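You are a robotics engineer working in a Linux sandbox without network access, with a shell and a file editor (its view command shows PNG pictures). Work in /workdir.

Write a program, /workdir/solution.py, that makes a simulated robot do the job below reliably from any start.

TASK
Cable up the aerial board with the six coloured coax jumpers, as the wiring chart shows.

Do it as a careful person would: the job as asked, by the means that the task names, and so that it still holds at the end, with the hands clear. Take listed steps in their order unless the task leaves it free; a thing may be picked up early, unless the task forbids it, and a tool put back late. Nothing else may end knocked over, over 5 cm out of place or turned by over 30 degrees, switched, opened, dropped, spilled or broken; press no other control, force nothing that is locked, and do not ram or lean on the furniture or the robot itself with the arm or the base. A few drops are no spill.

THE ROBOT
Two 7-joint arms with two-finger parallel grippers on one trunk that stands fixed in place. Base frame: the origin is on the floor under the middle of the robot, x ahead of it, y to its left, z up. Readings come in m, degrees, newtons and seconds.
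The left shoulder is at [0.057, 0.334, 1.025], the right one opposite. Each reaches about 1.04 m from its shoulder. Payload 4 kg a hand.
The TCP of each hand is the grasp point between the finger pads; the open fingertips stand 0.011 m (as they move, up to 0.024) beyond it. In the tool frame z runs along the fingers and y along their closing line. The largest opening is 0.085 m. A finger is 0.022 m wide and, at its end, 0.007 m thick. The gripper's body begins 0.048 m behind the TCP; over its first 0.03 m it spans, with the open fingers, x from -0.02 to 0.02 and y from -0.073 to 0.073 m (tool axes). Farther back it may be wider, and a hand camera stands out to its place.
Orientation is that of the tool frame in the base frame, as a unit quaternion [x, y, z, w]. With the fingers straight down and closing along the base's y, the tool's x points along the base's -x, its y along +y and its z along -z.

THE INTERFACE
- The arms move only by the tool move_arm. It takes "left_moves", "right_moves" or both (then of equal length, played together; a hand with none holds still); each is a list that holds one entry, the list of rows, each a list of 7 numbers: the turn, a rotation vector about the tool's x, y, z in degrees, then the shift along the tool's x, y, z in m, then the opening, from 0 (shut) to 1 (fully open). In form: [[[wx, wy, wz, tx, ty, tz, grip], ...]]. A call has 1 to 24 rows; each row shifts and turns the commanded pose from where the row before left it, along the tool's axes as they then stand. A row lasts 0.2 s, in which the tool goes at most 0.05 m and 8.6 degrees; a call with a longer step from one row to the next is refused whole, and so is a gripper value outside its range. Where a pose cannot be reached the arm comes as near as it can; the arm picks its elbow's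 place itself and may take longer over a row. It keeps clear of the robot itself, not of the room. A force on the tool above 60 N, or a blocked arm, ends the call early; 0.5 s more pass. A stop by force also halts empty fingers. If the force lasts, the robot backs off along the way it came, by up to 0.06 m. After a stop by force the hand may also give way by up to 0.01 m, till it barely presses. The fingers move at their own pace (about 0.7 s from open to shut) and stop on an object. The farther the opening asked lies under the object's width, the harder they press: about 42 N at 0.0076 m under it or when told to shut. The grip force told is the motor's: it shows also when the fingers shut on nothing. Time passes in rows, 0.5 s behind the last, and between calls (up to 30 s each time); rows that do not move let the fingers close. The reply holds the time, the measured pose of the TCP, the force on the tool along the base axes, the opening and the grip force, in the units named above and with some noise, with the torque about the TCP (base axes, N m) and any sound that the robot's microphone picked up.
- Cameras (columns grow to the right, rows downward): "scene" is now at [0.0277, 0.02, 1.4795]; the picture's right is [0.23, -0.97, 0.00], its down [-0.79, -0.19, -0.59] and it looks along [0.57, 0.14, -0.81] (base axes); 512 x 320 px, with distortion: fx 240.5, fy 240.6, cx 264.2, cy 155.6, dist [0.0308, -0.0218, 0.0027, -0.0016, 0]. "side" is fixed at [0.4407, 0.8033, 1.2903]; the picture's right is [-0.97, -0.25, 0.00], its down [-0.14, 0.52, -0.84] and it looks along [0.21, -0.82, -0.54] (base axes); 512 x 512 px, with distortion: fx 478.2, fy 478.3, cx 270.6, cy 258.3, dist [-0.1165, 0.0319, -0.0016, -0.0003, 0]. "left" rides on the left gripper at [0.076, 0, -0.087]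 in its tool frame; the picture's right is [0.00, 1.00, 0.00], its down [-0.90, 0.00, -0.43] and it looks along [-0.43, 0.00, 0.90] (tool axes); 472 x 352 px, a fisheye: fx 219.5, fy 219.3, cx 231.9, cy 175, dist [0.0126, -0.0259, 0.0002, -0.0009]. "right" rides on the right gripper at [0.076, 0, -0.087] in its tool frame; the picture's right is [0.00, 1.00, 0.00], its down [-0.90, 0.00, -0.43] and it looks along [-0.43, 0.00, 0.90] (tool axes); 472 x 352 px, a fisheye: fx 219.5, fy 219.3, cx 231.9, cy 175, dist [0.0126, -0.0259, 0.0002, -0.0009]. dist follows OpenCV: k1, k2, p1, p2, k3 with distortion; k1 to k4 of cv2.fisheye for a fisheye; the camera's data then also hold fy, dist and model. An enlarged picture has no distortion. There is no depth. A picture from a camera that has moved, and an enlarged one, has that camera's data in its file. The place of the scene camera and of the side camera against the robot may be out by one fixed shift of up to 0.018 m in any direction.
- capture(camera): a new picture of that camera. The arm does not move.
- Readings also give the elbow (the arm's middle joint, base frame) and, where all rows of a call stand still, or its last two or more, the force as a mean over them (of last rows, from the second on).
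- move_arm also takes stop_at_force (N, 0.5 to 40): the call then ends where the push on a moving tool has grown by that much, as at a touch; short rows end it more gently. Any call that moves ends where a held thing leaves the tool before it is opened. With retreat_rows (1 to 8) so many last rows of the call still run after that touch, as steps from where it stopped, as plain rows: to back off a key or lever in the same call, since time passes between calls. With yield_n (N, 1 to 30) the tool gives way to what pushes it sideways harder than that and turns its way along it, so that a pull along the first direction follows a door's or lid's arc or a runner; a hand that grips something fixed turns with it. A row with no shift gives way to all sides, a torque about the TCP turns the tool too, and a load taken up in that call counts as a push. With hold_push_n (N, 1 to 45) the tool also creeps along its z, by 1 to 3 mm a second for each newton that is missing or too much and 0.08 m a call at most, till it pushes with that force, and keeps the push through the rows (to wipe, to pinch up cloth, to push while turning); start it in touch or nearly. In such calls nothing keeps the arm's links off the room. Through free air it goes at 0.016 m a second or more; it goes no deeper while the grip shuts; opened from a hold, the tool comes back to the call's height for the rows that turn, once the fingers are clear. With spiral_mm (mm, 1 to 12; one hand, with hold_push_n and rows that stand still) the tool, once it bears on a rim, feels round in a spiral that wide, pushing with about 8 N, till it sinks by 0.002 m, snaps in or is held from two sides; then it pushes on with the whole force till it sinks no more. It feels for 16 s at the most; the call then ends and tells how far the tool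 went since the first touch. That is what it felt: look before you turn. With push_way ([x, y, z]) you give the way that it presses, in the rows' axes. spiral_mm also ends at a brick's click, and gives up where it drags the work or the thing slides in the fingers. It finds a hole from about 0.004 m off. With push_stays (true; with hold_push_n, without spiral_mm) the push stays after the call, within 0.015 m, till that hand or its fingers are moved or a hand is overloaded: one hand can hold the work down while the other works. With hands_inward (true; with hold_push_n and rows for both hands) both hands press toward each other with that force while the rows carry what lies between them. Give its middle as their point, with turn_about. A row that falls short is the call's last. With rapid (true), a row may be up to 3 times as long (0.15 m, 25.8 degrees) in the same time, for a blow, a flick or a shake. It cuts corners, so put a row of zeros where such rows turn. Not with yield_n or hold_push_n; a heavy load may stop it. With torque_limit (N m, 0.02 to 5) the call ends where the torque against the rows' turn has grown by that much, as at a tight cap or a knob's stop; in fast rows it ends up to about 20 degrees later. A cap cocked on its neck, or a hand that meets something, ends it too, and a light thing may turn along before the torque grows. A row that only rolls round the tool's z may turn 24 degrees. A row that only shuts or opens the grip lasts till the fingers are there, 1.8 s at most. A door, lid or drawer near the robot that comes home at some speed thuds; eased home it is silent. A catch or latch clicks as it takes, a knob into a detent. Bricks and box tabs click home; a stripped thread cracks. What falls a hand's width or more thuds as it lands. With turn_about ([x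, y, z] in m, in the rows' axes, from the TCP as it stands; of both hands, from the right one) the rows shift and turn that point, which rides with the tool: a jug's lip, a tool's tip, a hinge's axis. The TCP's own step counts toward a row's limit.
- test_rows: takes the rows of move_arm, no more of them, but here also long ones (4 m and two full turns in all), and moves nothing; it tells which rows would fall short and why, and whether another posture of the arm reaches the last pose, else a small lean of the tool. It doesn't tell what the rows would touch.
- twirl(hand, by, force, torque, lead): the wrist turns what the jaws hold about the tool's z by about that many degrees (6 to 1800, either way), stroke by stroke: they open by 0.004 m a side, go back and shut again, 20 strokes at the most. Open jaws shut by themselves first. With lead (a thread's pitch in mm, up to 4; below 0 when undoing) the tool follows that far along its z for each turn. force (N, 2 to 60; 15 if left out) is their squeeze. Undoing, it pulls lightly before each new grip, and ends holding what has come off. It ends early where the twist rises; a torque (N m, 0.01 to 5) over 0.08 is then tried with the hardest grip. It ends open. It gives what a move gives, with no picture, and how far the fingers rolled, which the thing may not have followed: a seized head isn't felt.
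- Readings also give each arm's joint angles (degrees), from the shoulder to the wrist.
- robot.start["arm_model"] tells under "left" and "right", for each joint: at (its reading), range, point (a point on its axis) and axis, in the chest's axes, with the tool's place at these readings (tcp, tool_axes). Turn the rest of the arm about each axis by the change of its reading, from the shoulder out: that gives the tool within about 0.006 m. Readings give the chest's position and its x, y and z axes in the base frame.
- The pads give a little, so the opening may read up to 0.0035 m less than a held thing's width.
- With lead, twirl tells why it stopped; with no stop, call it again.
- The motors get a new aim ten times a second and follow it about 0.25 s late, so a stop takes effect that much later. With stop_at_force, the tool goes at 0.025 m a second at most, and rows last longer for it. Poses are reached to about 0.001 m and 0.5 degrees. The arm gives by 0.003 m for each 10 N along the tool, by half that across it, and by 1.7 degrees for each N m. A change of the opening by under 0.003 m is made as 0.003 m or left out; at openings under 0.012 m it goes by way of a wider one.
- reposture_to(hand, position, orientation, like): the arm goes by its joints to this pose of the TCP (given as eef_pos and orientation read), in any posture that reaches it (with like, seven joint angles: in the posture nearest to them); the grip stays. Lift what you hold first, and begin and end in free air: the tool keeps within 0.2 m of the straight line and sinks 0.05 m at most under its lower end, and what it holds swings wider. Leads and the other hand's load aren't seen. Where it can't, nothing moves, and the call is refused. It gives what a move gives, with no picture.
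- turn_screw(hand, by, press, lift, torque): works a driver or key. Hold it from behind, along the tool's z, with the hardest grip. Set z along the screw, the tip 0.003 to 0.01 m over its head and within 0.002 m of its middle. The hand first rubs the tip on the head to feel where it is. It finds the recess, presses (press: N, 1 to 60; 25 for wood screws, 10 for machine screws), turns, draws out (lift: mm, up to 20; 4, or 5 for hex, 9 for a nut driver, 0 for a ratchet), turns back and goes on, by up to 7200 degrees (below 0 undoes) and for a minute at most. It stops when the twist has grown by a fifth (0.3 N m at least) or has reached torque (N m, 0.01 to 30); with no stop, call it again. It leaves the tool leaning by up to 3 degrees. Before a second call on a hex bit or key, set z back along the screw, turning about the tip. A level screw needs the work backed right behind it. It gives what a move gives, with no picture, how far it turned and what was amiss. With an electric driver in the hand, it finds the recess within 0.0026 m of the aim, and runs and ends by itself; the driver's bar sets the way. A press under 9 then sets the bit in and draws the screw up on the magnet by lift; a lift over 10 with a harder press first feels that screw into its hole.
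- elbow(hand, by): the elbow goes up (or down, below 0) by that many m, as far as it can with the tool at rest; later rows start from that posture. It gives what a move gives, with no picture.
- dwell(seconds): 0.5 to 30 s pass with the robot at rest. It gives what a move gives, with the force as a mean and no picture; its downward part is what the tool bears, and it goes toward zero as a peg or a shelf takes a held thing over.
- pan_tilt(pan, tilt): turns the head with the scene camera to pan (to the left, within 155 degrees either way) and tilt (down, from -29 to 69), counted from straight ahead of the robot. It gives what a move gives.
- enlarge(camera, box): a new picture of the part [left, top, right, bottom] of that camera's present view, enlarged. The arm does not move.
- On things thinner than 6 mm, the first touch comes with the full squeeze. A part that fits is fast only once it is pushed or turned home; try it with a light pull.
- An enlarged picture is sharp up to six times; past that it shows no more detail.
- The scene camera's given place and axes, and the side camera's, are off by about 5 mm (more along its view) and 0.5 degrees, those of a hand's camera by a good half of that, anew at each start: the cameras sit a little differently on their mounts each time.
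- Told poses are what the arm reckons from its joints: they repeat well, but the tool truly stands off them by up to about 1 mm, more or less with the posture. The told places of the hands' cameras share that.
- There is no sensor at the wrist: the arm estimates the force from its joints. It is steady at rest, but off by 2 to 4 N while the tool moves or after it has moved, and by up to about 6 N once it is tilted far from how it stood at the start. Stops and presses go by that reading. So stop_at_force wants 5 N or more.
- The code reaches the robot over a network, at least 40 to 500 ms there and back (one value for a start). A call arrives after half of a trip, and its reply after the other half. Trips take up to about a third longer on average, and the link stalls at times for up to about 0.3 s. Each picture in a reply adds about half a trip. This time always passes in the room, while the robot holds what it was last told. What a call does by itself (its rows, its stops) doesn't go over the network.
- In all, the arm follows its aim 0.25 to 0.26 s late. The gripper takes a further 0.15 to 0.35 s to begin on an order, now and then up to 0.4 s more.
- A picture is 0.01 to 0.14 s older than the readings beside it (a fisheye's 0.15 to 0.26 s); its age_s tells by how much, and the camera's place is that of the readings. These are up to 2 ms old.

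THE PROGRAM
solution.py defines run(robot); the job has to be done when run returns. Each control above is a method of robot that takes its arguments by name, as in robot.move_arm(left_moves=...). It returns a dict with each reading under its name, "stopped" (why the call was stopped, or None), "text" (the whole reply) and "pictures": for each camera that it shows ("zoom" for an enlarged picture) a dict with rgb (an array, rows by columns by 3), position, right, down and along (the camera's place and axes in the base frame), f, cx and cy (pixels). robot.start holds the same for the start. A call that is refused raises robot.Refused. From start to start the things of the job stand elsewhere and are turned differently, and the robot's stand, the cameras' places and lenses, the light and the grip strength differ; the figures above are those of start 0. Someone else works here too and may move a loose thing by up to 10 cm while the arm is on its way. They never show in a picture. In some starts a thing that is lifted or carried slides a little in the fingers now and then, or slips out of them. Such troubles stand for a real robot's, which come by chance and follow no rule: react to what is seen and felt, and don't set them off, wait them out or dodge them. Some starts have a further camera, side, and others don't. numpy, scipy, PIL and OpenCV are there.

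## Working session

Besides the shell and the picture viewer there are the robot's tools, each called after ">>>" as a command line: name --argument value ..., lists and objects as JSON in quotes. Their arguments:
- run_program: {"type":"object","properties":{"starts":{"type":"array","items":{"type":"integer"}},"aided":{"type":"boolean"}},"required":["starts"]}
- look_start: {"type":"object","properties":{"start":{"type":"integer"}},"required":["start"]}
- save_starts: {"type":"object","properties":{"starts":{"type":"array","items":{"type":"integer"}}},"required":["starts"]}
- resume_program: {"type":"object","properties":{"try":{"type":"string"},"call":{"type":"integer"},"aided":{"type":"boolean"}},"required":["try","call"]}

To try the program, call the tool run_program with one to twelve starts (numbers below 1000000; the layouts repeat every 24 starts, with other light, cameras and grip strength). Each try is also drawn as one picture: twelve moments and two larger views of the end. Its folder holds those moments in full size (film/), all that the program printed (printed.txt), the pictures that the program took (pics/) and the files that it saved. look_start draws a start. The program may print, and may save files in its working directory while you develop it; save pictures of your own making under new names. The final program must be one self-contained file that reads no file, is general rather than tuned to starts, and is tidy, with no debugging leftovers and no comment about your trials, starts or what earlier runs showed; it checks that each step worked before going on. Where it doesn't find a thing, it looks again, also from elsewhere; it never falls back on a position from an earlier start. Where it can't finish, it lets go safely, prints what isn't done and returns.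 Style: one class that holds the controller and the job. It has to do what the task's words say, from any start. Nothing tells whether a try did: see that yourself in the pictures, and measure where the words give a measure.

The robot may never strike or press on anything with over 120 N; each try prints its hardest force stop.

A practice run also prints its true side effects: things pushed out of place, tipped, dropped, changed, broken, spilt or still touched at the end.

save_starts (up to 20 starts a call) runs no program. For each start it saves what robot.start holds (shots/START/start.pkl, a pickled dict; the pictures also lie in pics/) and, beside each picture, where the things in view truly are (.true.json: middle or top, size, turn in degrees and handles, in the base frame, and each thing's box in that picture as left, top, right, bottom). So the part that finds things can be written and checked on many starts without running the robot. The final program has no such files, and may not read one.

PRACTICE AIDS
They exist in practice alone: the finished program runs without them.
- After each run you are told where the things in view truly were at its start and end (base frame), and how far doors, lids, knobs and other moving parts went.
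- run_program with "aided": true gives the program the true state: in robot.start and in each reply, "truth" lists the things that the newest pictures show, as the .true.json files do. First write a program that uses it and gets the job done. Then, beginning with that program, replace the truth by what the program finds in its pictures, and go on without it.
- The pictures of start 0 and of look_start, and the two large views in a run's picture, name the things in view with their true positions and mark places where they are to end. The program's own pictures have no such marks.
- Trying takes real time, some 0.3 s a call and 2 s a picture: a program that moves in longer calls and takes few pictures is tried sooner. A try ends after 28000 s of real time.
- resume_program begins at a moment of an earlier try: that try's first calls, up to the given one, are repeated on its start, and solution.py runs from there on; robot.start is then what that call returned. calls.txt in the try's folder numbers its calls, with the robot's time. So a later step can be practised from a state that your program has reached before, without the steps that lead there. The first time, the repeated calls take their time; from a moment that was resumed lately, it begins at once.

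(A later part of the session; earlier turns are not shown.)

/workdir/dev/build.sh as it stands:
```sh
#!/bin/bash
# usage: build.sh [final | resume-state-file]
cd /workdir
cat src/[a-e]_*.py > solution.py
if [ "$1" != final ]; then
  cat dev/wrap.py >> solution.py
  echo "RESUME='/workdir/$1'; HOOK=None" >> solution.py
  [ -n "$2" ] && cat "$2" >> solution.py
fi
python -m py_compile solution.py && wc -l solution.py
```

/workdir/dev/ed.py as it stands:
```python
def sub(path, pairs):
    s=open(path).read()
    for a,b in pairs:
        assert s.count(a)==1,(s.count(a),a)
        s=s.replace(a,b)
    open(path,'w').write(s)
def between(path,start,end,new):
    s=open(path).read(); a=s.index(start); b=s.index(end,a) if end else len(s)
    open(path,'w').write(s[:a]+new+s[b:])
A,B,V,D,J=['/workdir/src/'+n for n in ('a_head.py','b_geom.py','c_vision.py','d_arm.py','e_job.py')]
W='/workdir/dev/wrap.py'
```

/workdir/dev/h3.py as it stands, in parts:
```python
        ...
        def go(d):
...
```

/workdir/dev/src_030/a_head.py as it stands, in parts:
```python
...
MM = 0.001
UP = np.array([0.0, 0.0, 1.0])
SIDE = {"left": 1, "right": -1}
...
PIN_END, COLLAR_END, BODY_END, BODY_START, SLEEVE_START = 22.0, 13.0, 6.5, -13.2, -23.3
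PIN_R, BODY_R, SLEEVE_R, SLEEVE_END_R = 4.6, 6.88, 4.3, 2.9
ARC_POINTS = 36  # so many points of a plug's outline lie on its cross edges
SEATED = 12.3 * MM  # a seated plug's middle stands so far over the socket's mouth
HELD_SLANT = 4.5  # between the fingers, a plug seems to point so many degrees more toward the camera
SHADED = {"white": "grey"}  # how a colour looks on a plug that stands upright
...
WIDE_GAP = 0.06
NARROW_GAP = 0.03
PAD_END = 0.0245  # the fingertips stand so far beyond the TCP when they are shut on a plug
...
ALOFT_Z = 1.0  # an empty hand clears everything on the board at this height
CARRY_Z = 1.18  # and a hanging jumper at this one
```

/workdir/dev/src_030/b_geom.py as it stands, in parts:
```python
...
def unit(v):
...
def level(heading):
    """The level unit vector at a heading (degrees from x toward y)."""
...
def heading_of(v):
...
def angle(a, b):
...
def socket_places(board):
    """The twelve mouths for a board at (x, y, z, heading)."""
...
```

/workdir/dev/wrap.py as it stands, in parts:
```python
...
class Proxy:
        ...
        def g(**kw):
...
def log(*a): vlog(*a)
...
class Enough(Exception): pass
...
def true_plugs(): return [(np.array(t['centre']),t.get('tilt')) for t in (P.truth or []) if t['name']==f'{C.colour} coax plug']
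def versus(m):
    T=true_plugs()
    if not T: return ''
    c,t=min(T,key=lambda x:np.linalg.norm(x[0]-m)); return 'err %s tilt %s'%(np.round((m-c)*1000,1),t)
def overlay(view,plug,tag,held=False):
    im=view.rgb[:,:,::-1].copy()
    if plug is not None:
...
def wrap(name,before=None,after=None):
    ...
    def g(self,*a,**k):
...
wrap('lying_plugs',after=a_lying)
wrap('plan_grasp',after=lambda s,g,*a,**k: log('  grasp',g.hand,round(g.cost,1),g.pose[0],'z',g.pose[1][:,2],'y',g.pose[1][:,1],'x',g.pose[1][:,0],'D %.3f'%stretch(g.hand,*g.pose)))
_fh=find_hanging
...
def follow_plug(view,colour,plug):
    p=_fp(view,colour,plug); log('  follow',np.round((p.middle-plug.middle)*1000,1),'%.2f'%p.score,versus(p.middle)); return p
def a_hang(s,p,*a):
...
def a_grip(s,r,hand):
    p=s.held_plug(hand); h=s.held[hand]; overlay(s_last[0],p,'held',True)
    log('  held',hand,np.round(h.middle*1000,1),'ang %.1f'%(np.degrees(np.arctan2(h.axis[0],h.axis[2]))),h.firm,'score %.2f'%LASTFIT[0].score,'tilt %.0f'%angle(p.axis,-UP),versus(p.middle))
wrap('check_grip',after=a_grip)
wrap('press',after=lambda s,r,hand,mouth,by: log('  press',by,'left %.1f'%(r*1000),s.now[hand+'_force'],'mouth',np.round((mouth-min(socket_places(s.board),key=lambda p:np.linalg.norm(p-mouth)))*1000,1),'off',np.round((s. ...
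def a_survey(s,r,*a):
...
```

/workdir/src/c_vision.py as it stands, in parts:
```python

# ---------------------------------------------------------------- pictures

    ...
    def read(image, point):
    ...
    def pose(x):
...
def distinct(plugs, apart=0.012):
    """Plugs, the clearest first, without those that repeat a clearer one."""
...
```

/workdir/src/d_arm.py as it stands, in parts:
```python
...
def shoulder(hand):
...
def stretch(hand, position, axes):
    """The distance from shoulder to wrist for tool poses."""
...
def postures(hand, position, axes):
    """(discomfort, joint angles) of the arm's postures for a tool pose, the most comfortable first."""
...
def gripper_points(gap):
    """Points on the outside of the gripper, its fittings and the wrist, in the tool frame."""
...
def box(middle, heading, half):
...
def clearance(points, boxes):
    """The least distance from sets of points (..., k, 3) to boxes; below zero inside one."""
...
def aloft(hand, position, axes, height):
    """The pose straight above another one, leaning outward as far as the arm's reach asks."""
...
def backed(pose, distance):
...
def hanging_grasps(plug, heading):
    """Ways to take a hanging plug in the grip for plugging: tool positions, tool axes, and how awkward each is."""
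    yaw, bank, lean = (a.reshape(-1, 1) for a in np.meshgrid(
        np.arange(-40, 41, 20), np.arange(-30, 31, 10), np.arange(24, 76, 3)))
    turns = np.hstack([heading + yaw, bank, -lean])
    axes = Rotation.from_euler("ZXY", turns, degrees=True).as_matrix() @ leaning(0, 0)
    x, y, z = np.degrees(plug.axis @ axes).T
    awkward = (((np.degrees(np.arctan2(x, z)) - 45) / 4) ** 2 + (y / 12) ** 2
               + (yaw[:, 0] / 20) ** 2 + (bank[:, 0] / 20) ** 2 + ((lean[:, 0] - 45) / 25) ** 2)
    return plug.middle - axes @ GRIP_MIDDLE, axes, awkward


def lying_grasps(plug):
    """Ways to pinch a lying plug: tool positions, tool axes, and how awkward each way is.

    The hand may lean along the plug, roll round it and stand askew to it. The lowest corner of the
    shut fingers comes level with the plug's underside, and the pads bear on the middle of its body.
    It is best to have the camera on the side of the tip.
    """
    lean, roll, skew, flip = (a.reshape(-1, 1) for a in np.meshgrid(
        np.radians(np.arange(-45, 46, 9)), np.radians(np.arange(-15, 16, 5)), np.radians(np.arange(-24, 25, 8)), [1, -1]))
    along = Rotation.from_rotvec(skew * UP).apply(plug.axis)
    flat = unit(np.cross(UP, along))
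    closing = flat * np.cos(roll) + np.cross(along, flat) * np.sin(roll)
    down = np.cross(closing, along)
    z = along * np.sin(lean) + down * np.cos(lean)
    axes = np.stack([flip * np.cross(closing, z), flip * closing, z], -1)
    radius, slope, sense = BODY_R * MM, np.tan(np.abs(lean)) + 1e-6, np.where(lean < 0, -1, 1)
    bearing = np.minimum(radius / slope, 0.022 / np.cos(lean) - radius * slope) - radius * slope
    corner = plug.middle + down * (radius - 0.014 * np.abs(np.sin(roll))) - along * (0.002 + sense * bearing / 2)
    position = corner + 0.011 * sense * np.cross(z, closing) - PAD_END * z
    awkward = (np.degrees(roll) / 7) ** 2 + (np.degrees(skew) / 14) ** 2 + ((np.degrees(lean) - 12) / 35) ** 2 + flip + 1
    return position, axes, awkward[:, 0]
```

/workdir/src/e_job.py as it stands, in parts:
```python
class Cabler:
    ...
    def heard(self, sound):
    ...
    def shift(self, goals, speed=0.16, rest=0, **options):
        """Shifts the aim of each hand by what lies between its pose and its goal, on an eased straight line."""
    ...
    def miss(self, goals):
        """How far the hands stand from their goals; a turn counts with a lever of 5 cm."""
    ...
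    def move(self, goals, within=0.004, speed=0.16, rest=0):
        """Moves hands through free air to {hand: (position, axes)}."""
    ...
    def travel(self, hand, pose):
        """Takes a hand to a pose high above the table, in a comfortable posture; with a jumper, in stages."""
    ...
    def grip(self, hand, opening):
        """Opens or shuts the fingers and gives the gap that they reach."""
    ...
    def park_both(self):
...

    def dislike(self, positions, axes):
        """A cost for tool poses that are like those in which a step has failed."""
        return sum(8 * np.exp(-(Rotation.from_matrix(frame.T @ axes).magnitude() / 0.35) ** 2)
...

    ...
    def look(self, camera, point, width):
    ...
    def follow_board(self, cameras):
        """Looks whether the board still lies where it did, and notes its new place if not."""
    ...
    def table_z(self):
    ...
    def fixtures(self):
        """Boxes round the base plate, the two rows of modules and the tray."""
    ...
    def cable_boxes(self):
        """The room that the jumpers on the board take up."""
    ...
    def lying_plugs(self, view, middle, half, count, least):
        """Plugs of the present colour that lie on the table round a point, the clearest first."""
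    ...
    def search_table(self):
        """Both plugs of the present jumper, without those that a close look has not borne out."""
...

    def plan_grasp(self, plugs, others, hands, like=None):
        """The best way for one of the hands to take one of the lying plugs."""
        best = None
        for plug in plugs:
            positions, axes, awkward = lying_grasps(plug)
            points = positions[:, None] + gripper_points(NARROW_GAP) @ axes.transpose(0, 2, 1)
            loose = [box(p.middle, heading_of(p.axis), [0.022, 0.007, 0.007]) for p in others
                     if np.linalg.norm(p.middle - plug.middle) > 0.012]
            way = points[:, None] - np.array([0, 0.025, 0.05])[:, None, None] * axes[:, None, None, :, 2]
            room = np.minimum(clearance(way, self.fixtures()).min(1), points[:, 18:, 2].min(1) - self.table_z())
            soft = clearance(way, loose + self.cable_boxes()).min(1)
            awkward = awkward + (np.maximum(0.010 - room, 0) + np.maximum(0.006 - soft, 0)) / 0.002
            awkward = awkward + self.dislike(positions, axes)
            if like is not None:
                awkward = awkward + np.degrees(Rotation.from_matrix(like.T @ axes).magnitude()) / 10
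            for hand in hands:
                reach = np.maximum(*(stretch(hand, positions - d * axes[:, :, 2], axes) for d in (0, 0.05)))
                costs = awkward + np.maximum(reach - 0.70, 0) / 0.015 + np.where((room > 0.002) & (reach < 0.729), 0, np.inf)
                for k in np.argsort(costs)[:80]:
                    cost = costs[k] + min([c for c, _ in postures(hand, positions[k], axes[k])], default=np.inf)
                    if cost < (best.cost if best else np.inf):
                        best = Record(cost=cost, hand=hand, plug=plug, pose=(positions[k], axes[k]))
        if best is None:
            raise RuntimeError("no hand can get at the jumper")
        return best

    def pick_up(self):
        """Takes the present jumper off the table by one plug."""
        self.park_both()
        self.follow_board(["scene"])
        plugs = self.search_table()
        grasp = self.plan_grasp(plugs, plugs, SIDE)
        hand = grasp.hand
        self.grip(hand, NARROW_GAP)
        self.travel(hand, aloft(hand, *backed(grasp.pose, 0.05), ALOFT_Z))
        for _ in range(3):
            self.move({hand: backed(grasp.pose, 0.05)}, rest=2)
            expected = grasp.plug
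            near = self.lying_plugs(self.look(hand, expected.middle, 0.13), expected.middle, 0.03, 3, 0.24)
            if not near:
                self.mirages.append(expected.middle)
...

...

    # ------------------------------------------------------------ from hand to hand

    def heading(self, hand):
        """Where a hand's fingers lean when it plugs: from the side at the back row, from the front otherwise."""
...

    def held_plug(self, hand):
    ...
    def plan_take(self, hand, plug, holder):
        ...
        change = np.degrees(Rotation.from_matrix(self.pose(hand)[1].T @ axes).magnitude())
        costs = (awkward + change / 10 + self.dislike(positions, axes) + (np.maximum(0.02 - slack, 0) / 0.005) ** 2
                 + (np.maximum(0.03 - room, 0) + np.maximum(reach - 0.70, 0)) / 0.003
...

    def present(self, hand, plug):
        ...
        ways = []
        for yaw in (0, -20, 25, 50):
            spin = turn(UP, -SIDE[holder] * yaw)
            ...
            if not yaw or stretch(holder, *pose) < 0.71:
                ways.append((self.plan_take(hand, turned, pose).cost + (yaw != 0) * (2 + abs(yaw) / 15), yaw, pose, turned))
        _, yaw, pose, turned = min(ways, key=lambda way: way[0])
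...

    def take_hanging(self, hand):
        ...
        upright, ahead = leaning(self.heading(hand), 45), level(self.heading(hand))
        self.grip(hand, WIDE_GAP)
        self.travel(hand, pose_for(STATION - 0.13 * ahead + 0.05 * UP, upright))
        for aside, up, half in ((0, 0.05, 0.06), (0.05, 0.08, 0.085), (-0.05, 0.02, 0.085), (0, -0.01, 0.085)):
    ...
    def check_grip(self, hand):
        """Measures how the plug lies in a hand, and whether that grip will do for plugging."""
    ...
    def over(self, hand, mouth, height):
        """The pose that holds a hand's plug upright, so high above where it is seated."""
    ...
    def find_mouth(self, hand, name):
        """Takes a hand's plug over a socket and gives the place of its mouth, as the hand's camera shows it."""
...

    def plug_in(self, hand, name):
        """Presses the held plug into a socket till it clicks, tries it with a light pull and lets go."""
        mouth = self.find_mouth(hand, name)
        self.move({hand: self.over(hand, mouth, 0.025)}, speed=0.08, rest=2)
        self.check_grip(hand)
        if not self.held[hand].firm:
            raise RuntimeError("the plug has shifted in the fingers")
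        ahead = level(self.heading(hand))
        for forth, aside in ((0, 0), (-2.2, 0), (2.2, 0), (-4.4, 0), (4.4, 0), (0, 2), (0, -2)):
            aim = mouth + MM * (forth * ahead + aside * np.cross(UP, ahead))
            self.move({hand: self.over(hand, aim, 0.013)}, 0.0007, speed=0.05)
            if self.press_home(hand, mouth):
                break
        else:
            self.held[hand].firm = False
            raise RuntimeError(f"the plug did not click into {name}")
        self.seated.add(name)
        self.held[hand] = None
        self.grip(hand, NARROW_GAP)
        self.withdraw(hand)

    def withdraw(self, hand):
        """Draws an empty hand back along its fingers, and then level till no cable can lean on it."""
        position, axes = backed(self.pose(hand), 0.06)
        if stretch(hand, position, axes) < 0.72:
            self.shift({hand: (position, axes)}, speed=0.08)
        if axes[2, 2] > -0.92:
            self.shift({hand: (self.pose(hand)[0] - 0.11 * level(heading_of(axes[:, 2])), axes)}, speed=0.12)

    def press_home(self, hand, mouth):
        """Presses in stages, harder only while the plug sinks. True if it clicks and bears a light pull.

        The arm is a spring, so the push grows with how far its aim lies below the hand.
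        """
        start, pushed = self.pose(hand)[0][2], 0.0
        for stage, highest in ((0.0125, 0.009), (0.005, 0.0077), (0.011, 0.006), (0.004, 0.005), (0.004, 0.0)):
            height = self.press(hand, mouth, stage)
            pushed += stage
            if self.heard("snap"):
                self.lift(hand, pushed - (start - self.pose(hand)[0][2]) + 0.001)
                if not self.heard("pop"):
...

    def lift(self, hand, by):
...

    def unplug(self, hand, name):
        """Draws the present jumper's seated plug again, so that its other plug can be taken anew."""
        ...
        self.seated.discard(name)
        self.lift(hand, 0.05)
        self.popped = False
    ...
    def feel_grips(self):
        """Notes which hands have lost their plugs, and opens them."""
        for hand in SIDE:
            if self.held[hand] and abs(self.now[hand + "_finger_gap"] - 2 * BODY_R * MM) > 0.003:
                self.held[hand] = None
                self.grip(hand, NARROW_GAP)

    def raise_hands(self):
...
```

```bash
cd /workdir; cat > /tmp/e2.py <<'EOF'
exec(open('/workdir/dev/ed.py').read())
sub(A,[('''ARC_POINTS =''','''PLUG_WIDTH, CABLE_WIDTH = 2 * BODY_R * MM, 0.005
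ARC_POINTS =''')])
between(D,'def lying_grasps',None,'''def lying_grasps(plug):
    """Ways to pinch a lying plug: tool positions, tool axes, openings, widths held, and how awkward each way is.

    The hand may lean along the plug, roll round it and stand askew to it. The lowest corner of the
    shut fingers comes level with the plug's underside, and the pads bear on the middle of its body
    or, as a last resort, on the cable just behind it. It is best to have the camera on the side of the tip.
    """
    lean, roll, skew, flip, tail = (a.reshape(-1, 1) for a in np.meshgrid(
        *(np.radians(np.linspace(-most, most, count)) for most, count in ((45, 11), (15, 7), (24, 7))), [1, -1], [0, 1]))
    along = Rotation.from_rotvec(skew * UP).apply(plug.axis)
    flat = unit(np.cross(UP, along))
    closing = flat * np.cos(roll) + np.cross(along, flat) * np.sin(roll)
    down = np.cross(closing, along)
    z = along * np.sin(lean) + down * np.cos(lean)
    axes = np.stack([flip * np.cross(closing, z), flip * closing, z], -1)
    radius, slope, sense = BODY_R * MM, np.tan(np.abs(lean)) + 1e-6, np.where(lean < 0, -1, 1)
    bearing = np.minimum(radius / slope, 0.022 / np.cos(lean) - radius * slope) - radius * slope
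    corner = (plug.middle - np.where(tail, 0.033, 0.002) * plug.axis
              + down * (radius - 0.014 * np.abs(np.sin(roll))) - along * sense * bearing / 2)
    position = corner + 0.011 * sense * np.cross(z, closing) - PAD_END * z
    width = np.where(tail, CABLE_WIDTH, PLUG_WIDTH)
    opening = width + 0.022 * np.abs(np.tan(skew)) + 0.008
    awkward = (np.degrees(roll) / 7) ** 2 + (np.degrees(skew) / 14) ** 2 + ((np.degrees(lean) - 12) / 35) ** 2
    return position, axes, opening[:, 0], width[:, 0], (awkward * (1 + 2 * tail) + 9 * tail + flip + 1)[:, 0]


def plug_boxes(plug):
    """Boxes round a lying plug's pin, its body and the start of its cable."""
    return [box(plug.middle + s * MM * plug.axis, heading_of(plug.axis), np.array([length, radius, 0.75 * radius]) * MM)
            for s, length, radius in ((17, 5, PIN_R), (0, COLLAR_END, BODY_R), (-30, 17, SLEEVE_END_R + 0.5))]
''')
sub(D,[('''               + (yaw[:, 0] / 20) ** 2 + (bank[:, 0] / 20) ** 2 + ((lean[:, 0] - 45) / 25) ** 2)''',
'''               + (yaw[:, 0] / 20) ** 2 + (bank[:, 0] / 20) ** 2 + ((lean[:, 0] - 45) / np.where(lean[:, 0] < 45, 4, 25)) ** 2)''')])
between(J,'    def dislike','    # -----------','''    def dislike(self, positions, axes, reach):
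        """A cost for tool poses that are like those in which a step has failed."""
        return sum(10 * np.exp(-(Rotation.from_matrix(frame.T @ axes).magnitude() / 0.35) ** 2
                               - ((positions - place) ** 2).sum(1) / reach ** 2) for place, frame in self.mishaps)

''')
between(J,'    def plan_grasp','    # ------------------------------------------------------------ from hand','''    def plan_grasp(self, plugs, others, hands, like=None):
        """The best way for one of the hands to take one of the lying plugs."""
        best = None
        for plug in plugs:
            positions, axes, openings, widths, awkward = lying_grasps(plug)
            outline = gripper_points(0) + openings[:, None, None] * (gripper_points(1) - gripper_points(0))
            points = positions[:, None] + outline @ axes.transpose(0, 2, 1)
            way = points[:, None] - np.array([0, 0.025, 0.05])[:, None, None] * axes[:, None, None, :, 2]
            loose = [b for p in others if np.linalg.norm(p.middle - plug.middle) > 0.012 for b in plug_boxes(p)]
            room = np.minimum(clearance(way, self.fixtures()).min(1), points[:, 18:, 2].min(1) - self.table_z())
            awkward = (awkward + self.dislike(positions, axes, 0.03) + np.maximum(0.010 - room, 0) / 0.002
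                       + np.maximum(0.006 - clearance(way, self.cable_boxes()).min(1), 0) / 0.002
                       + np.maximum(0.003 - clearance(points, loose), 0) / 0.0004)
            if like is not None:
                awkward = awkward + np.degrees(Rotation.from_matrix(like.T @ axes).magnitude()) / 10
            for hand in hands:
                reach = np.maximum(*(stretch(hand, positions - d * axes[:, :, 2], axes) for d in (0, 0.05)))
                costs = awkward + np.maximum(reach - 0.70, 0) / 0.015 + np.where((room > 0.002) & (reach < 0.729), 0, np.inf)
                for k in np.argsort(costs)[:80]:
                    cost = costs[k] + min([c for c, _ in postures(hand, positions[k], axes[k])], default=np.inf)
                    if cost < (best.cost if best else np.inf):
                        best = Record(cost=cost, hand=hand, plug=plug, pose=(positions[k], axes[k]),
                                      opening=openings[k], width=widths[k])
        if best is None:
            raise RuntimeError("no hand can get at the jumper")
        return best

    def pick_up(self):
        """Takes the present jumper off the table by one plug."""
        self.park_both()
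        self.follow_board(["scene"])
        plugs = self.search_table()
        grasp = self.plan_grasp(plugs, plugs, SIDE)
        hand = grasp.hand
        self.grip(hand, WIDE_GAP)
        self.travel(hand, aloft(hand, *backed(grasp.pose, 0.05), ALOFT_Z))
        for _ in range(3):
            self.move({hand: backed(grasp.pose, 0.05)}, rest=2)
            expected = grasp.plug
            near = self.lying_plugs(self.look(hand, expected.middle, 0.13), expected.middle, 0.035, 4, 0.24)
            if not near:
                self.mirages.append(expected.middle)
                raise RuntimeError("the plug no longer lies where it was seen")
            plug = max(near, key=lambda p: p.score - 5 * np.linalg.norm(p.middle - expected.middle))
            grasp = self.plan_grasp([plug], distinct(near + plugs), [hand], grasp.pose[1])
            if self.miss({hand: backed(grasp.pose, 0.05)}) < 0.015:
                break
        self.grip(hand, grasp.opening)
        self.move({hand: backed(grasp.pose, 0.018)}, 0.0015)
        self.shift({hand: (grasp.pose[0] - 0.002 * UP, grasp.pose[1])}, stop_at_force=20)
        if self.miss({hand: grasp.pose}) > 0.005:
            raise RuntimeError("the fingers met something on their way to the plug")
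        self.take(hand, grasp.plug, grasp.width)
        self.move({hand: backed(self.pose(hand), 0.04)}, speed=0.08)
        self.move({hand: aloft(hand, *self.pose(hand), CARRY_Z)}, 0.01, speed=0.11)

    def take(self, hand, plug, width=PLUG_WIDTH):
        """Shuts the fingers on a plug or its cable, and notes where the plug lies from them."""
        position, axes = self.pose(hand)
        opening = self.opening[hand]
        if abs(self.grip(hand, 0.0) - width) > 0.003:
            self.grip(hand, opening)
            raise RuntimeError("the fingers did not shut on the jumper")
        flat = np.array([1.0, 0.0, 1.0])
        self.held[hand] = Record(middle=flat * (axes.T @ (plug.middle - position)),
                                 axis=unit(flat * (axes.T @ plug.axis)), firm=False)

''')
sub(J,[("        self.grip(hand, WIDE_GAP)\n        self.travel(hand, aloft(hand, *backed(grasp.pose","        self.grip(hand, NARROW_GAP)\n        self.travel(hand, aloft(hand, *backed(grasp.pose"),
("self.dislike(positions, axes) + (np.maximum(0.02 - slack","self.dislike(positions, axes, 0.08) + (np.maximum(0.02 - slack"),
("for yaw in (0, -20, 25, 50):","for yaw in (0, -20, 25, 50, 70):"),
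("(yaw != 0) * (2 + abs(yaw) / 15)","(yaw != 0) * (1.5 + abs(yaw) / 30)"),
('''            if self.held[hand] and abs(self.now[hand + "_finger_gap"] - 2 * BODY_R * MM) > 0.003:
                self.held[hand] = None
                self.grip(hand, NARROW_GAP)
''','''            gap = self.now[hand + "_finger_gap"]
            if self.held[hand] and gap < 0.0015:
                self.held[hand] = None
                self.grip(hand, NARROW_GAP)
            elif self.held[hand] and gap < PLUG_WIDTH - 0.003:
                self.held[hand].firm = False
'''),
('''"""Notes which hands have lost their plugs, and opens them."""''','''"""Notes which plugs have slid in the fingers or out of them, and opens the hands that are empty."""'''),
])
between(J,'    def plug_in','    def withdraw','''    def plug_in(self, hand, name):
        """Seats the held plug in a socket and lets go."""
        mouth = self.find_mouth(hand, name)
        if not any(self.insert(hand, mouth) for _ in range(2)):
            self.held[hand].firm = False
            raise RuntimeError(f"the plug did not click into {name}")
        self.seated.add(name)
        self.held[hand] = None
        self.grip(hand, NARROW_GAP)
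        self.withdraw(hand)

    def insert(self, hand, mouth):
        """Measures the grip and presses at one spot after another, till the plug enters. True if it is then fast."""
        self.move({hand: self.over(hand, mouth, 0.025)}, speed=0.08, rest=2)
        self.check_grip(hand)
        if not self.held[hand].firm:
            raise RuntimeError("the plug has shifted in the fingers")
        ahead = level(self.heading(hand))
        for forth, aside in ((0, 0), (-2.2, 0), (2.2, 0), (0, 2), (0, -2), (-4.4, 0), (4.4, 0)):
            spot = mouth + MM * (forth * ahead + aside * np.cross(UP, ahead))
            self.move({hand: self.over(hand, spot, 0.013)}, 0.0007, speed=0.05)
            entered, fast = self.press(hand, mouth)
            if entered:
                return fast
        return False

    def press(self, hand, mouth):
        """Presses in stages, harder only while the plug sinks, and tries it with a light pull once it clicks.

        The arm is a spring: the push grows with how far its aim lies below the hand, and it would
        drive the hand away from the shoulder. So the aim also gives way sideways.
        Tells whether the plug has entered the socket, and whether it is fast.
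        """
        start = aim = self.pose(hand)[0]
        free = np.array(self.now[hand + "_force"])
        inward, give = level(heading_of(shoulder(hand) - start)), np.zeros(3)
        for stage, highest in ((0.0125, 0.009), (0.005, 0.0077), (0.011, 0.006), (0.004, 0.005), (0.004, 0.0)):
            way = give - stage * UP + (0.18 * stage * inward if stage != 0.0125 else 0)
            self.nudge(hand, way)
            aim = aim + way
            height = self.held_plug(hand).middle[2] - mouth[2] - SEATED
            if self.heard("snap"):
                way = self.pose(hand)[0] + 0.0025 * UP - aim
                self.nudge(hand, way)
                aim = aim + way
                if not self.heard("pop"):
                    return True, True
                self.popped = False
                break
            if height > highest:
                break
            give = np.clip(0.5 * MM * (self.now[hand + "_force"] - free) * [1, 1, 0], -0.002, 0.002)
        self.nudge(hand, start - aim)
        return stage not in (0.0125, 0.005), False

    def nudge(self, hand, way):
        position, axes = self.pose(hand)
        self.shift({hand: (position + way, axes)}, speed=0.02)

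''')
between(J,'    def press_home','    def unplug','')
sub(J,[("self.lift(hand, 0.05)","self.nudge(hand, 0.05 * UP)")])
sub(W,[("wrap('press',after=lambda s,r,hand,mouth,by: log('  press',by,'left %.1f'%(r*1000),s.now[hand+'_force'],'mouth',np.round((mouth-min(socket_places(s.board),key=lambda p:np.linalg.norm(p-mouth)))*1000,1),'off',np.round((s.held_plug(hand).middle-mouth)[:2]*1000,1),'at',s.held_plug(hand).middle[:2],hand))",
"""MOUTH=[None]
def b_press(s,hand,mouth):
    MOUTH[0]=mouth; log('  probe',hand,'mouth',np.round((mouth-min(socket_places(s.board),key=lambda p:np.linalg.norm(p-mouth)))[:2]*1000,1),s.now[hand+'_force'])
def a_nudge(s,r,hand,way):
    if MOUTH[0] is None: return
    d=s.held_plug(hand).middle-MOUTH[0]-SEATED*UP; a=level(s.heading(hand))
    log('   nudge',np.round(way*1000,1),'h %.1f'%(d[2]*1000),s.now[hand+'_force'],'off %.1f %.1f'%(d@a*1000,d@np.cross(UP,a)*1000),s.now.get('heard') or '')
def a_press(s,r,*a): MOUTH[0]=None; log('  pressed',r)
wrap('press',before=b_press,after=a_press); wrap('nudge',after=a_nudge)"""),
("""    c,t=min(T,key=lambda x:np.linalg.norm(x[0]-m)); return 'err %s tilt %s'%(np.round((m-c)*1000,1),t)""",
"""    c,t=min(T,key=lambda x:np.linalg.norm(x[0]-m))
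    if hand: return 'terr %s tilt %s'%(np.round(C.pose(hand)[1].T@(m-c)*1000,1),t)
    return 'err %s tilt %s'%(np.round((m-c)*1000,1),t)"""),
("def versus(m):","def versus(m,hand=None):"),
("'tilt %.0f'%angle(p.axis,-UP),versus(p.middle))","'tilt %.0f'%angle(p.axis,-UP),versus(p.middle,hand))"),
("'%.2f'%p.score,versus(p.middle)); return p","'%.2f'%p.score,versus(p.middle,view.camera)); return p"),
("'D %.3f'%stretch(g.hand,*g.pose)))","'D %.3f'%stretch(g.hand,*g.pose),'open %.0f %.0f'%(g.opening*1000,g.width*1000)))\nwrap('take',after=lambda s,r,hand,*a: log('  took',hand,s.now[hand+'_finger_gap'],np.round(s.held[hand].middle*1000,1)))"),
])
EOF
python /tmp/e2.py; dev/build.sh; grep -n "self.lift\|press_home" src/*
```

```text
1502 solution.py
```

```bash
cd /workdir; cat > /tmp/e3.py <<'EOF'
exec(open('/workdir/dev/ed.py').read())
sub(J,[('''        for stage, highest in ((0.0125, 0.009), (0.005, 0.0077), (0.011, 0.006), (0.004, 0.005), (0.004, 0.0)):
            way = give - stage * UP + (0.18 * stage * inward if stage != 0.0125 else 0)
''','''        for count, (stage, highest) in enumerate(PRESS_STAGES):
            way = give - stage * UP + (count > 0) * 0.18 * stage * inward
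'''),("return stage not in (0.0125, 0.005), False","return count > 1, False")])
sub(A,[("HELD_SLANT =","""# How far the aim is lowered in each stage of a press, and how near its seat the plug must then be for the next.
PRESS_STAGES = ((0.0125, 0.009), (0.005, 0.0077), (0.011, 0.006), (0.004, 0.005), (0.004, 0.0))
HELD_SLANT =""")])
EOF
python /tmp/e3.py; dev/build.sh
```

```text
1504 solution.py
```

>>> run_program --starts '[1,8]' --aided true

```text
start 1: the program ran to its end; ended at 328 s after 215 calls; force stops 0; side effects: white jumper a is still touched; picture: runs/032_start1/film.png
truly, at the start (base frame, m): black coax jumper middle [0.514, 0.254, 0.743]; black coax plug middle [0.596, 0.289, 0.747], turned 97.0 degrees; black coax plug middle [0.603, 0.241, 0.747], turned -82.0 degrees; white coax jumper middle [0.812, -0.012, 0.745]; white coax plug middle [0.864, -0.087, 0.747], turned 18.0 degrees; white coax plug middle [0.796, -0.105, 0.747], turned 23.0 degrees; yellow coax jumper middle [0.923, 0.279, 0.743]; yellow coax plug middle [0.85, 0.228, 0.747], turned -73.0 degrees; yellow coax plug middle [0.834, 0.273, 0.747], turned -73.0 degrees; red coax jumper middle [0.472, -0.243, 0.74]; red coax plug middle [0.557, -0.267, 0.747], turned 59.0 degrees; red coax plug middle [0.532, -0.309, 0.747], turned 59.0 degrees; blue coax jumper middle [0.806, -0.007, 0.745]; blue coax plug middle [0.78, 0.08, 0.748], turned -132.0 degrees; blue coax plug middle [0.841, 0.079, 0.747], turned 173.0 degrees; green coax jumper middle [0.727, -0.324, 0.743]
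truly, at the end (base frame, m): black coax jumper middle [0.514, 0.254, 0.743]; black coax plug middle [0.596, 0.289, 0.747], turned 97.0 degrees; black coax plug middle [0.603, 0.241, 0.747], turned -82.0 degrees; white coax jumper middle [0.621, 0.05, 1.084]; white coax plug middle [0.622, 0.068, 1.155], turned 2.0 degrees; white coax plug middle [0.614, 0.016, 0.96], turned 13.0 degrees; yellow coax jumper middle [0.923, 0.279, 0.743]; yellow coax plug middle [0.85, 0.228, 0.747], turned -73.0 degrees; yellow coax plug middle [0.834, 0.273, 0.747], turned -73.0 degrees; red coax jumper middle [0.472, -0.243, 0.74]; red coax plug middle [0.557, -0.267, 0.747], turned 59.0 degrees; red coax plug middle [0.532, -0.309, 0.747], turned 59.0 degrees; blue coax jumper middle [0.807, -0.008, 0.743]; blue coax plug middle [0.78, 0.077, 0.747], turned 0.0 degrees; blue coax plug middle [0.841, 0.078, 0.747], turned -4.0 degrees; green coax jumper middle [0.727, -0.324, 0.743]
TROUBLE call 73 white jumper: the hanging plug was lost from sight
TROUBLE call 105 white jumper: the hanging plug was lost from sight
TROUBLE call 119 white jumper: the hanging plug was lost from sight
TROUBLE call 135 white jumper: the hanging plug was lost from sight
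TROUBLE call 180 white jumper: the hanging plug was not found
TROUBLE call 197 white jumper: the hanging plug was not found
TROUBLE call 214 white jumper: the hanging plug was not found
end: calls 215 clock 325.6 seated 0

start 8: the program ran to its end; ended at 427 s after 425 calls; force stops 0; side effects: blue jumper a is still touched; picture: runs/032_start8/film.png
truly, at the start (base frame, m): black coax jumper middle [0.597, 0.279, 0.743]; black coax plug middle [0.682, 0.307, 0.747], turned -64.0 degrees; black coax plug middle [0.684, 0.259, 0.747], turned 90.0 degrees; white coax jumper middle [0.839, -0.008, 0.745]; white coax plug middle [0.87, -0.093, 0.747], turned -173.0 degrees; white coax plug middle [0.824, -0.094, 0.747], turned -175.0 degrees; yellow coax jumper middle [0.861, 0.293, 0.743]; yellow coax plug middle [0.789, 0.24, 0.747], turned -71.0 degrees; yellow coax plug middle [0.772, 0.285, 0.747], turned -71.0 degrees; red coax jumper middle [0.569, -0.253, 0.743]; red coax plug middle [0.656, -0.233, 0.747], turned -91.0 degrees; red coax plug middle [0.654, -0.281, 0.747], turned -92.0 degrees; blue coax jumper middle [0.841, 0.042, 0.745]; blue coax plug middle [0.791, 0.118, 0.747], turned 17.0 degrees; blue coax plug middle [0.849, 0.132, 0.747], turned 10.0 degrees; green coax jumper middle [0.914, -0.244, 0.743]
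truly, at the end (base frame, m): black coax jumper middle [0.597, 0.279, 0.743]; black coax plug middle [0.682, 0.307, 0.747], turned -64.0 degrees; black coax plug middle [0.684, 0.259, 0.747], turned 90.0 degrees; white coax jumper middle [0.635, 0.038, 0.865]; white coax plug middle [0.673, 0.068, 0.803], turned 120.0 degrees; white coax plug middle [0.593, 0.081, 0.803], turned 164.0 degrees; yellow coax jumper middle [0.639, 0.034, 0.873]; yellow coax plug middle [0.6, -0.001, 0.803], turned -140.0 degrees; yellow coax plug middle [0.679, 0.008, 0.803], turned -115.0 degrees; red coax jumper middle [0.569, -0.253, 0.743]; red coax plug middle [0.656, -0.233, 0.747], turned -91.0 degrees; red coax plug middle [0.654, -0.281, 0.747], turned -92.0 degrees; blue coax jumper middle [0.8, 0.049, 1.07]; blue coax plug middle [0.797, 0.124, 1.162], turned -16.0 degrees; blue coax plug middle [0.828, 0.045, 0.928], turned 116.0 degrees; green coax jumper middle [0.914, -0.244, 0.743]
TROUBLE call 245 blue jumper: the left arm finds no way to its goal
TROUBLE call 248 blue jumper: the left arm finds no way to its goal
TROUBLE call 251 blue jumper: the left arm finds no way to its goal
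TROUBLE call 254 blue jumper: the left arm finds no way to its goal
TROUBLE call 257 blue jumper: the left arm finds no way to its goal
TROUBLE call 260 blue jumper: the left arm finds no way to its goal
TROUBLE call 263 blue jumper: the left arm finds no way to its goal
end: calls 264 clock 424.3 seated 4
```

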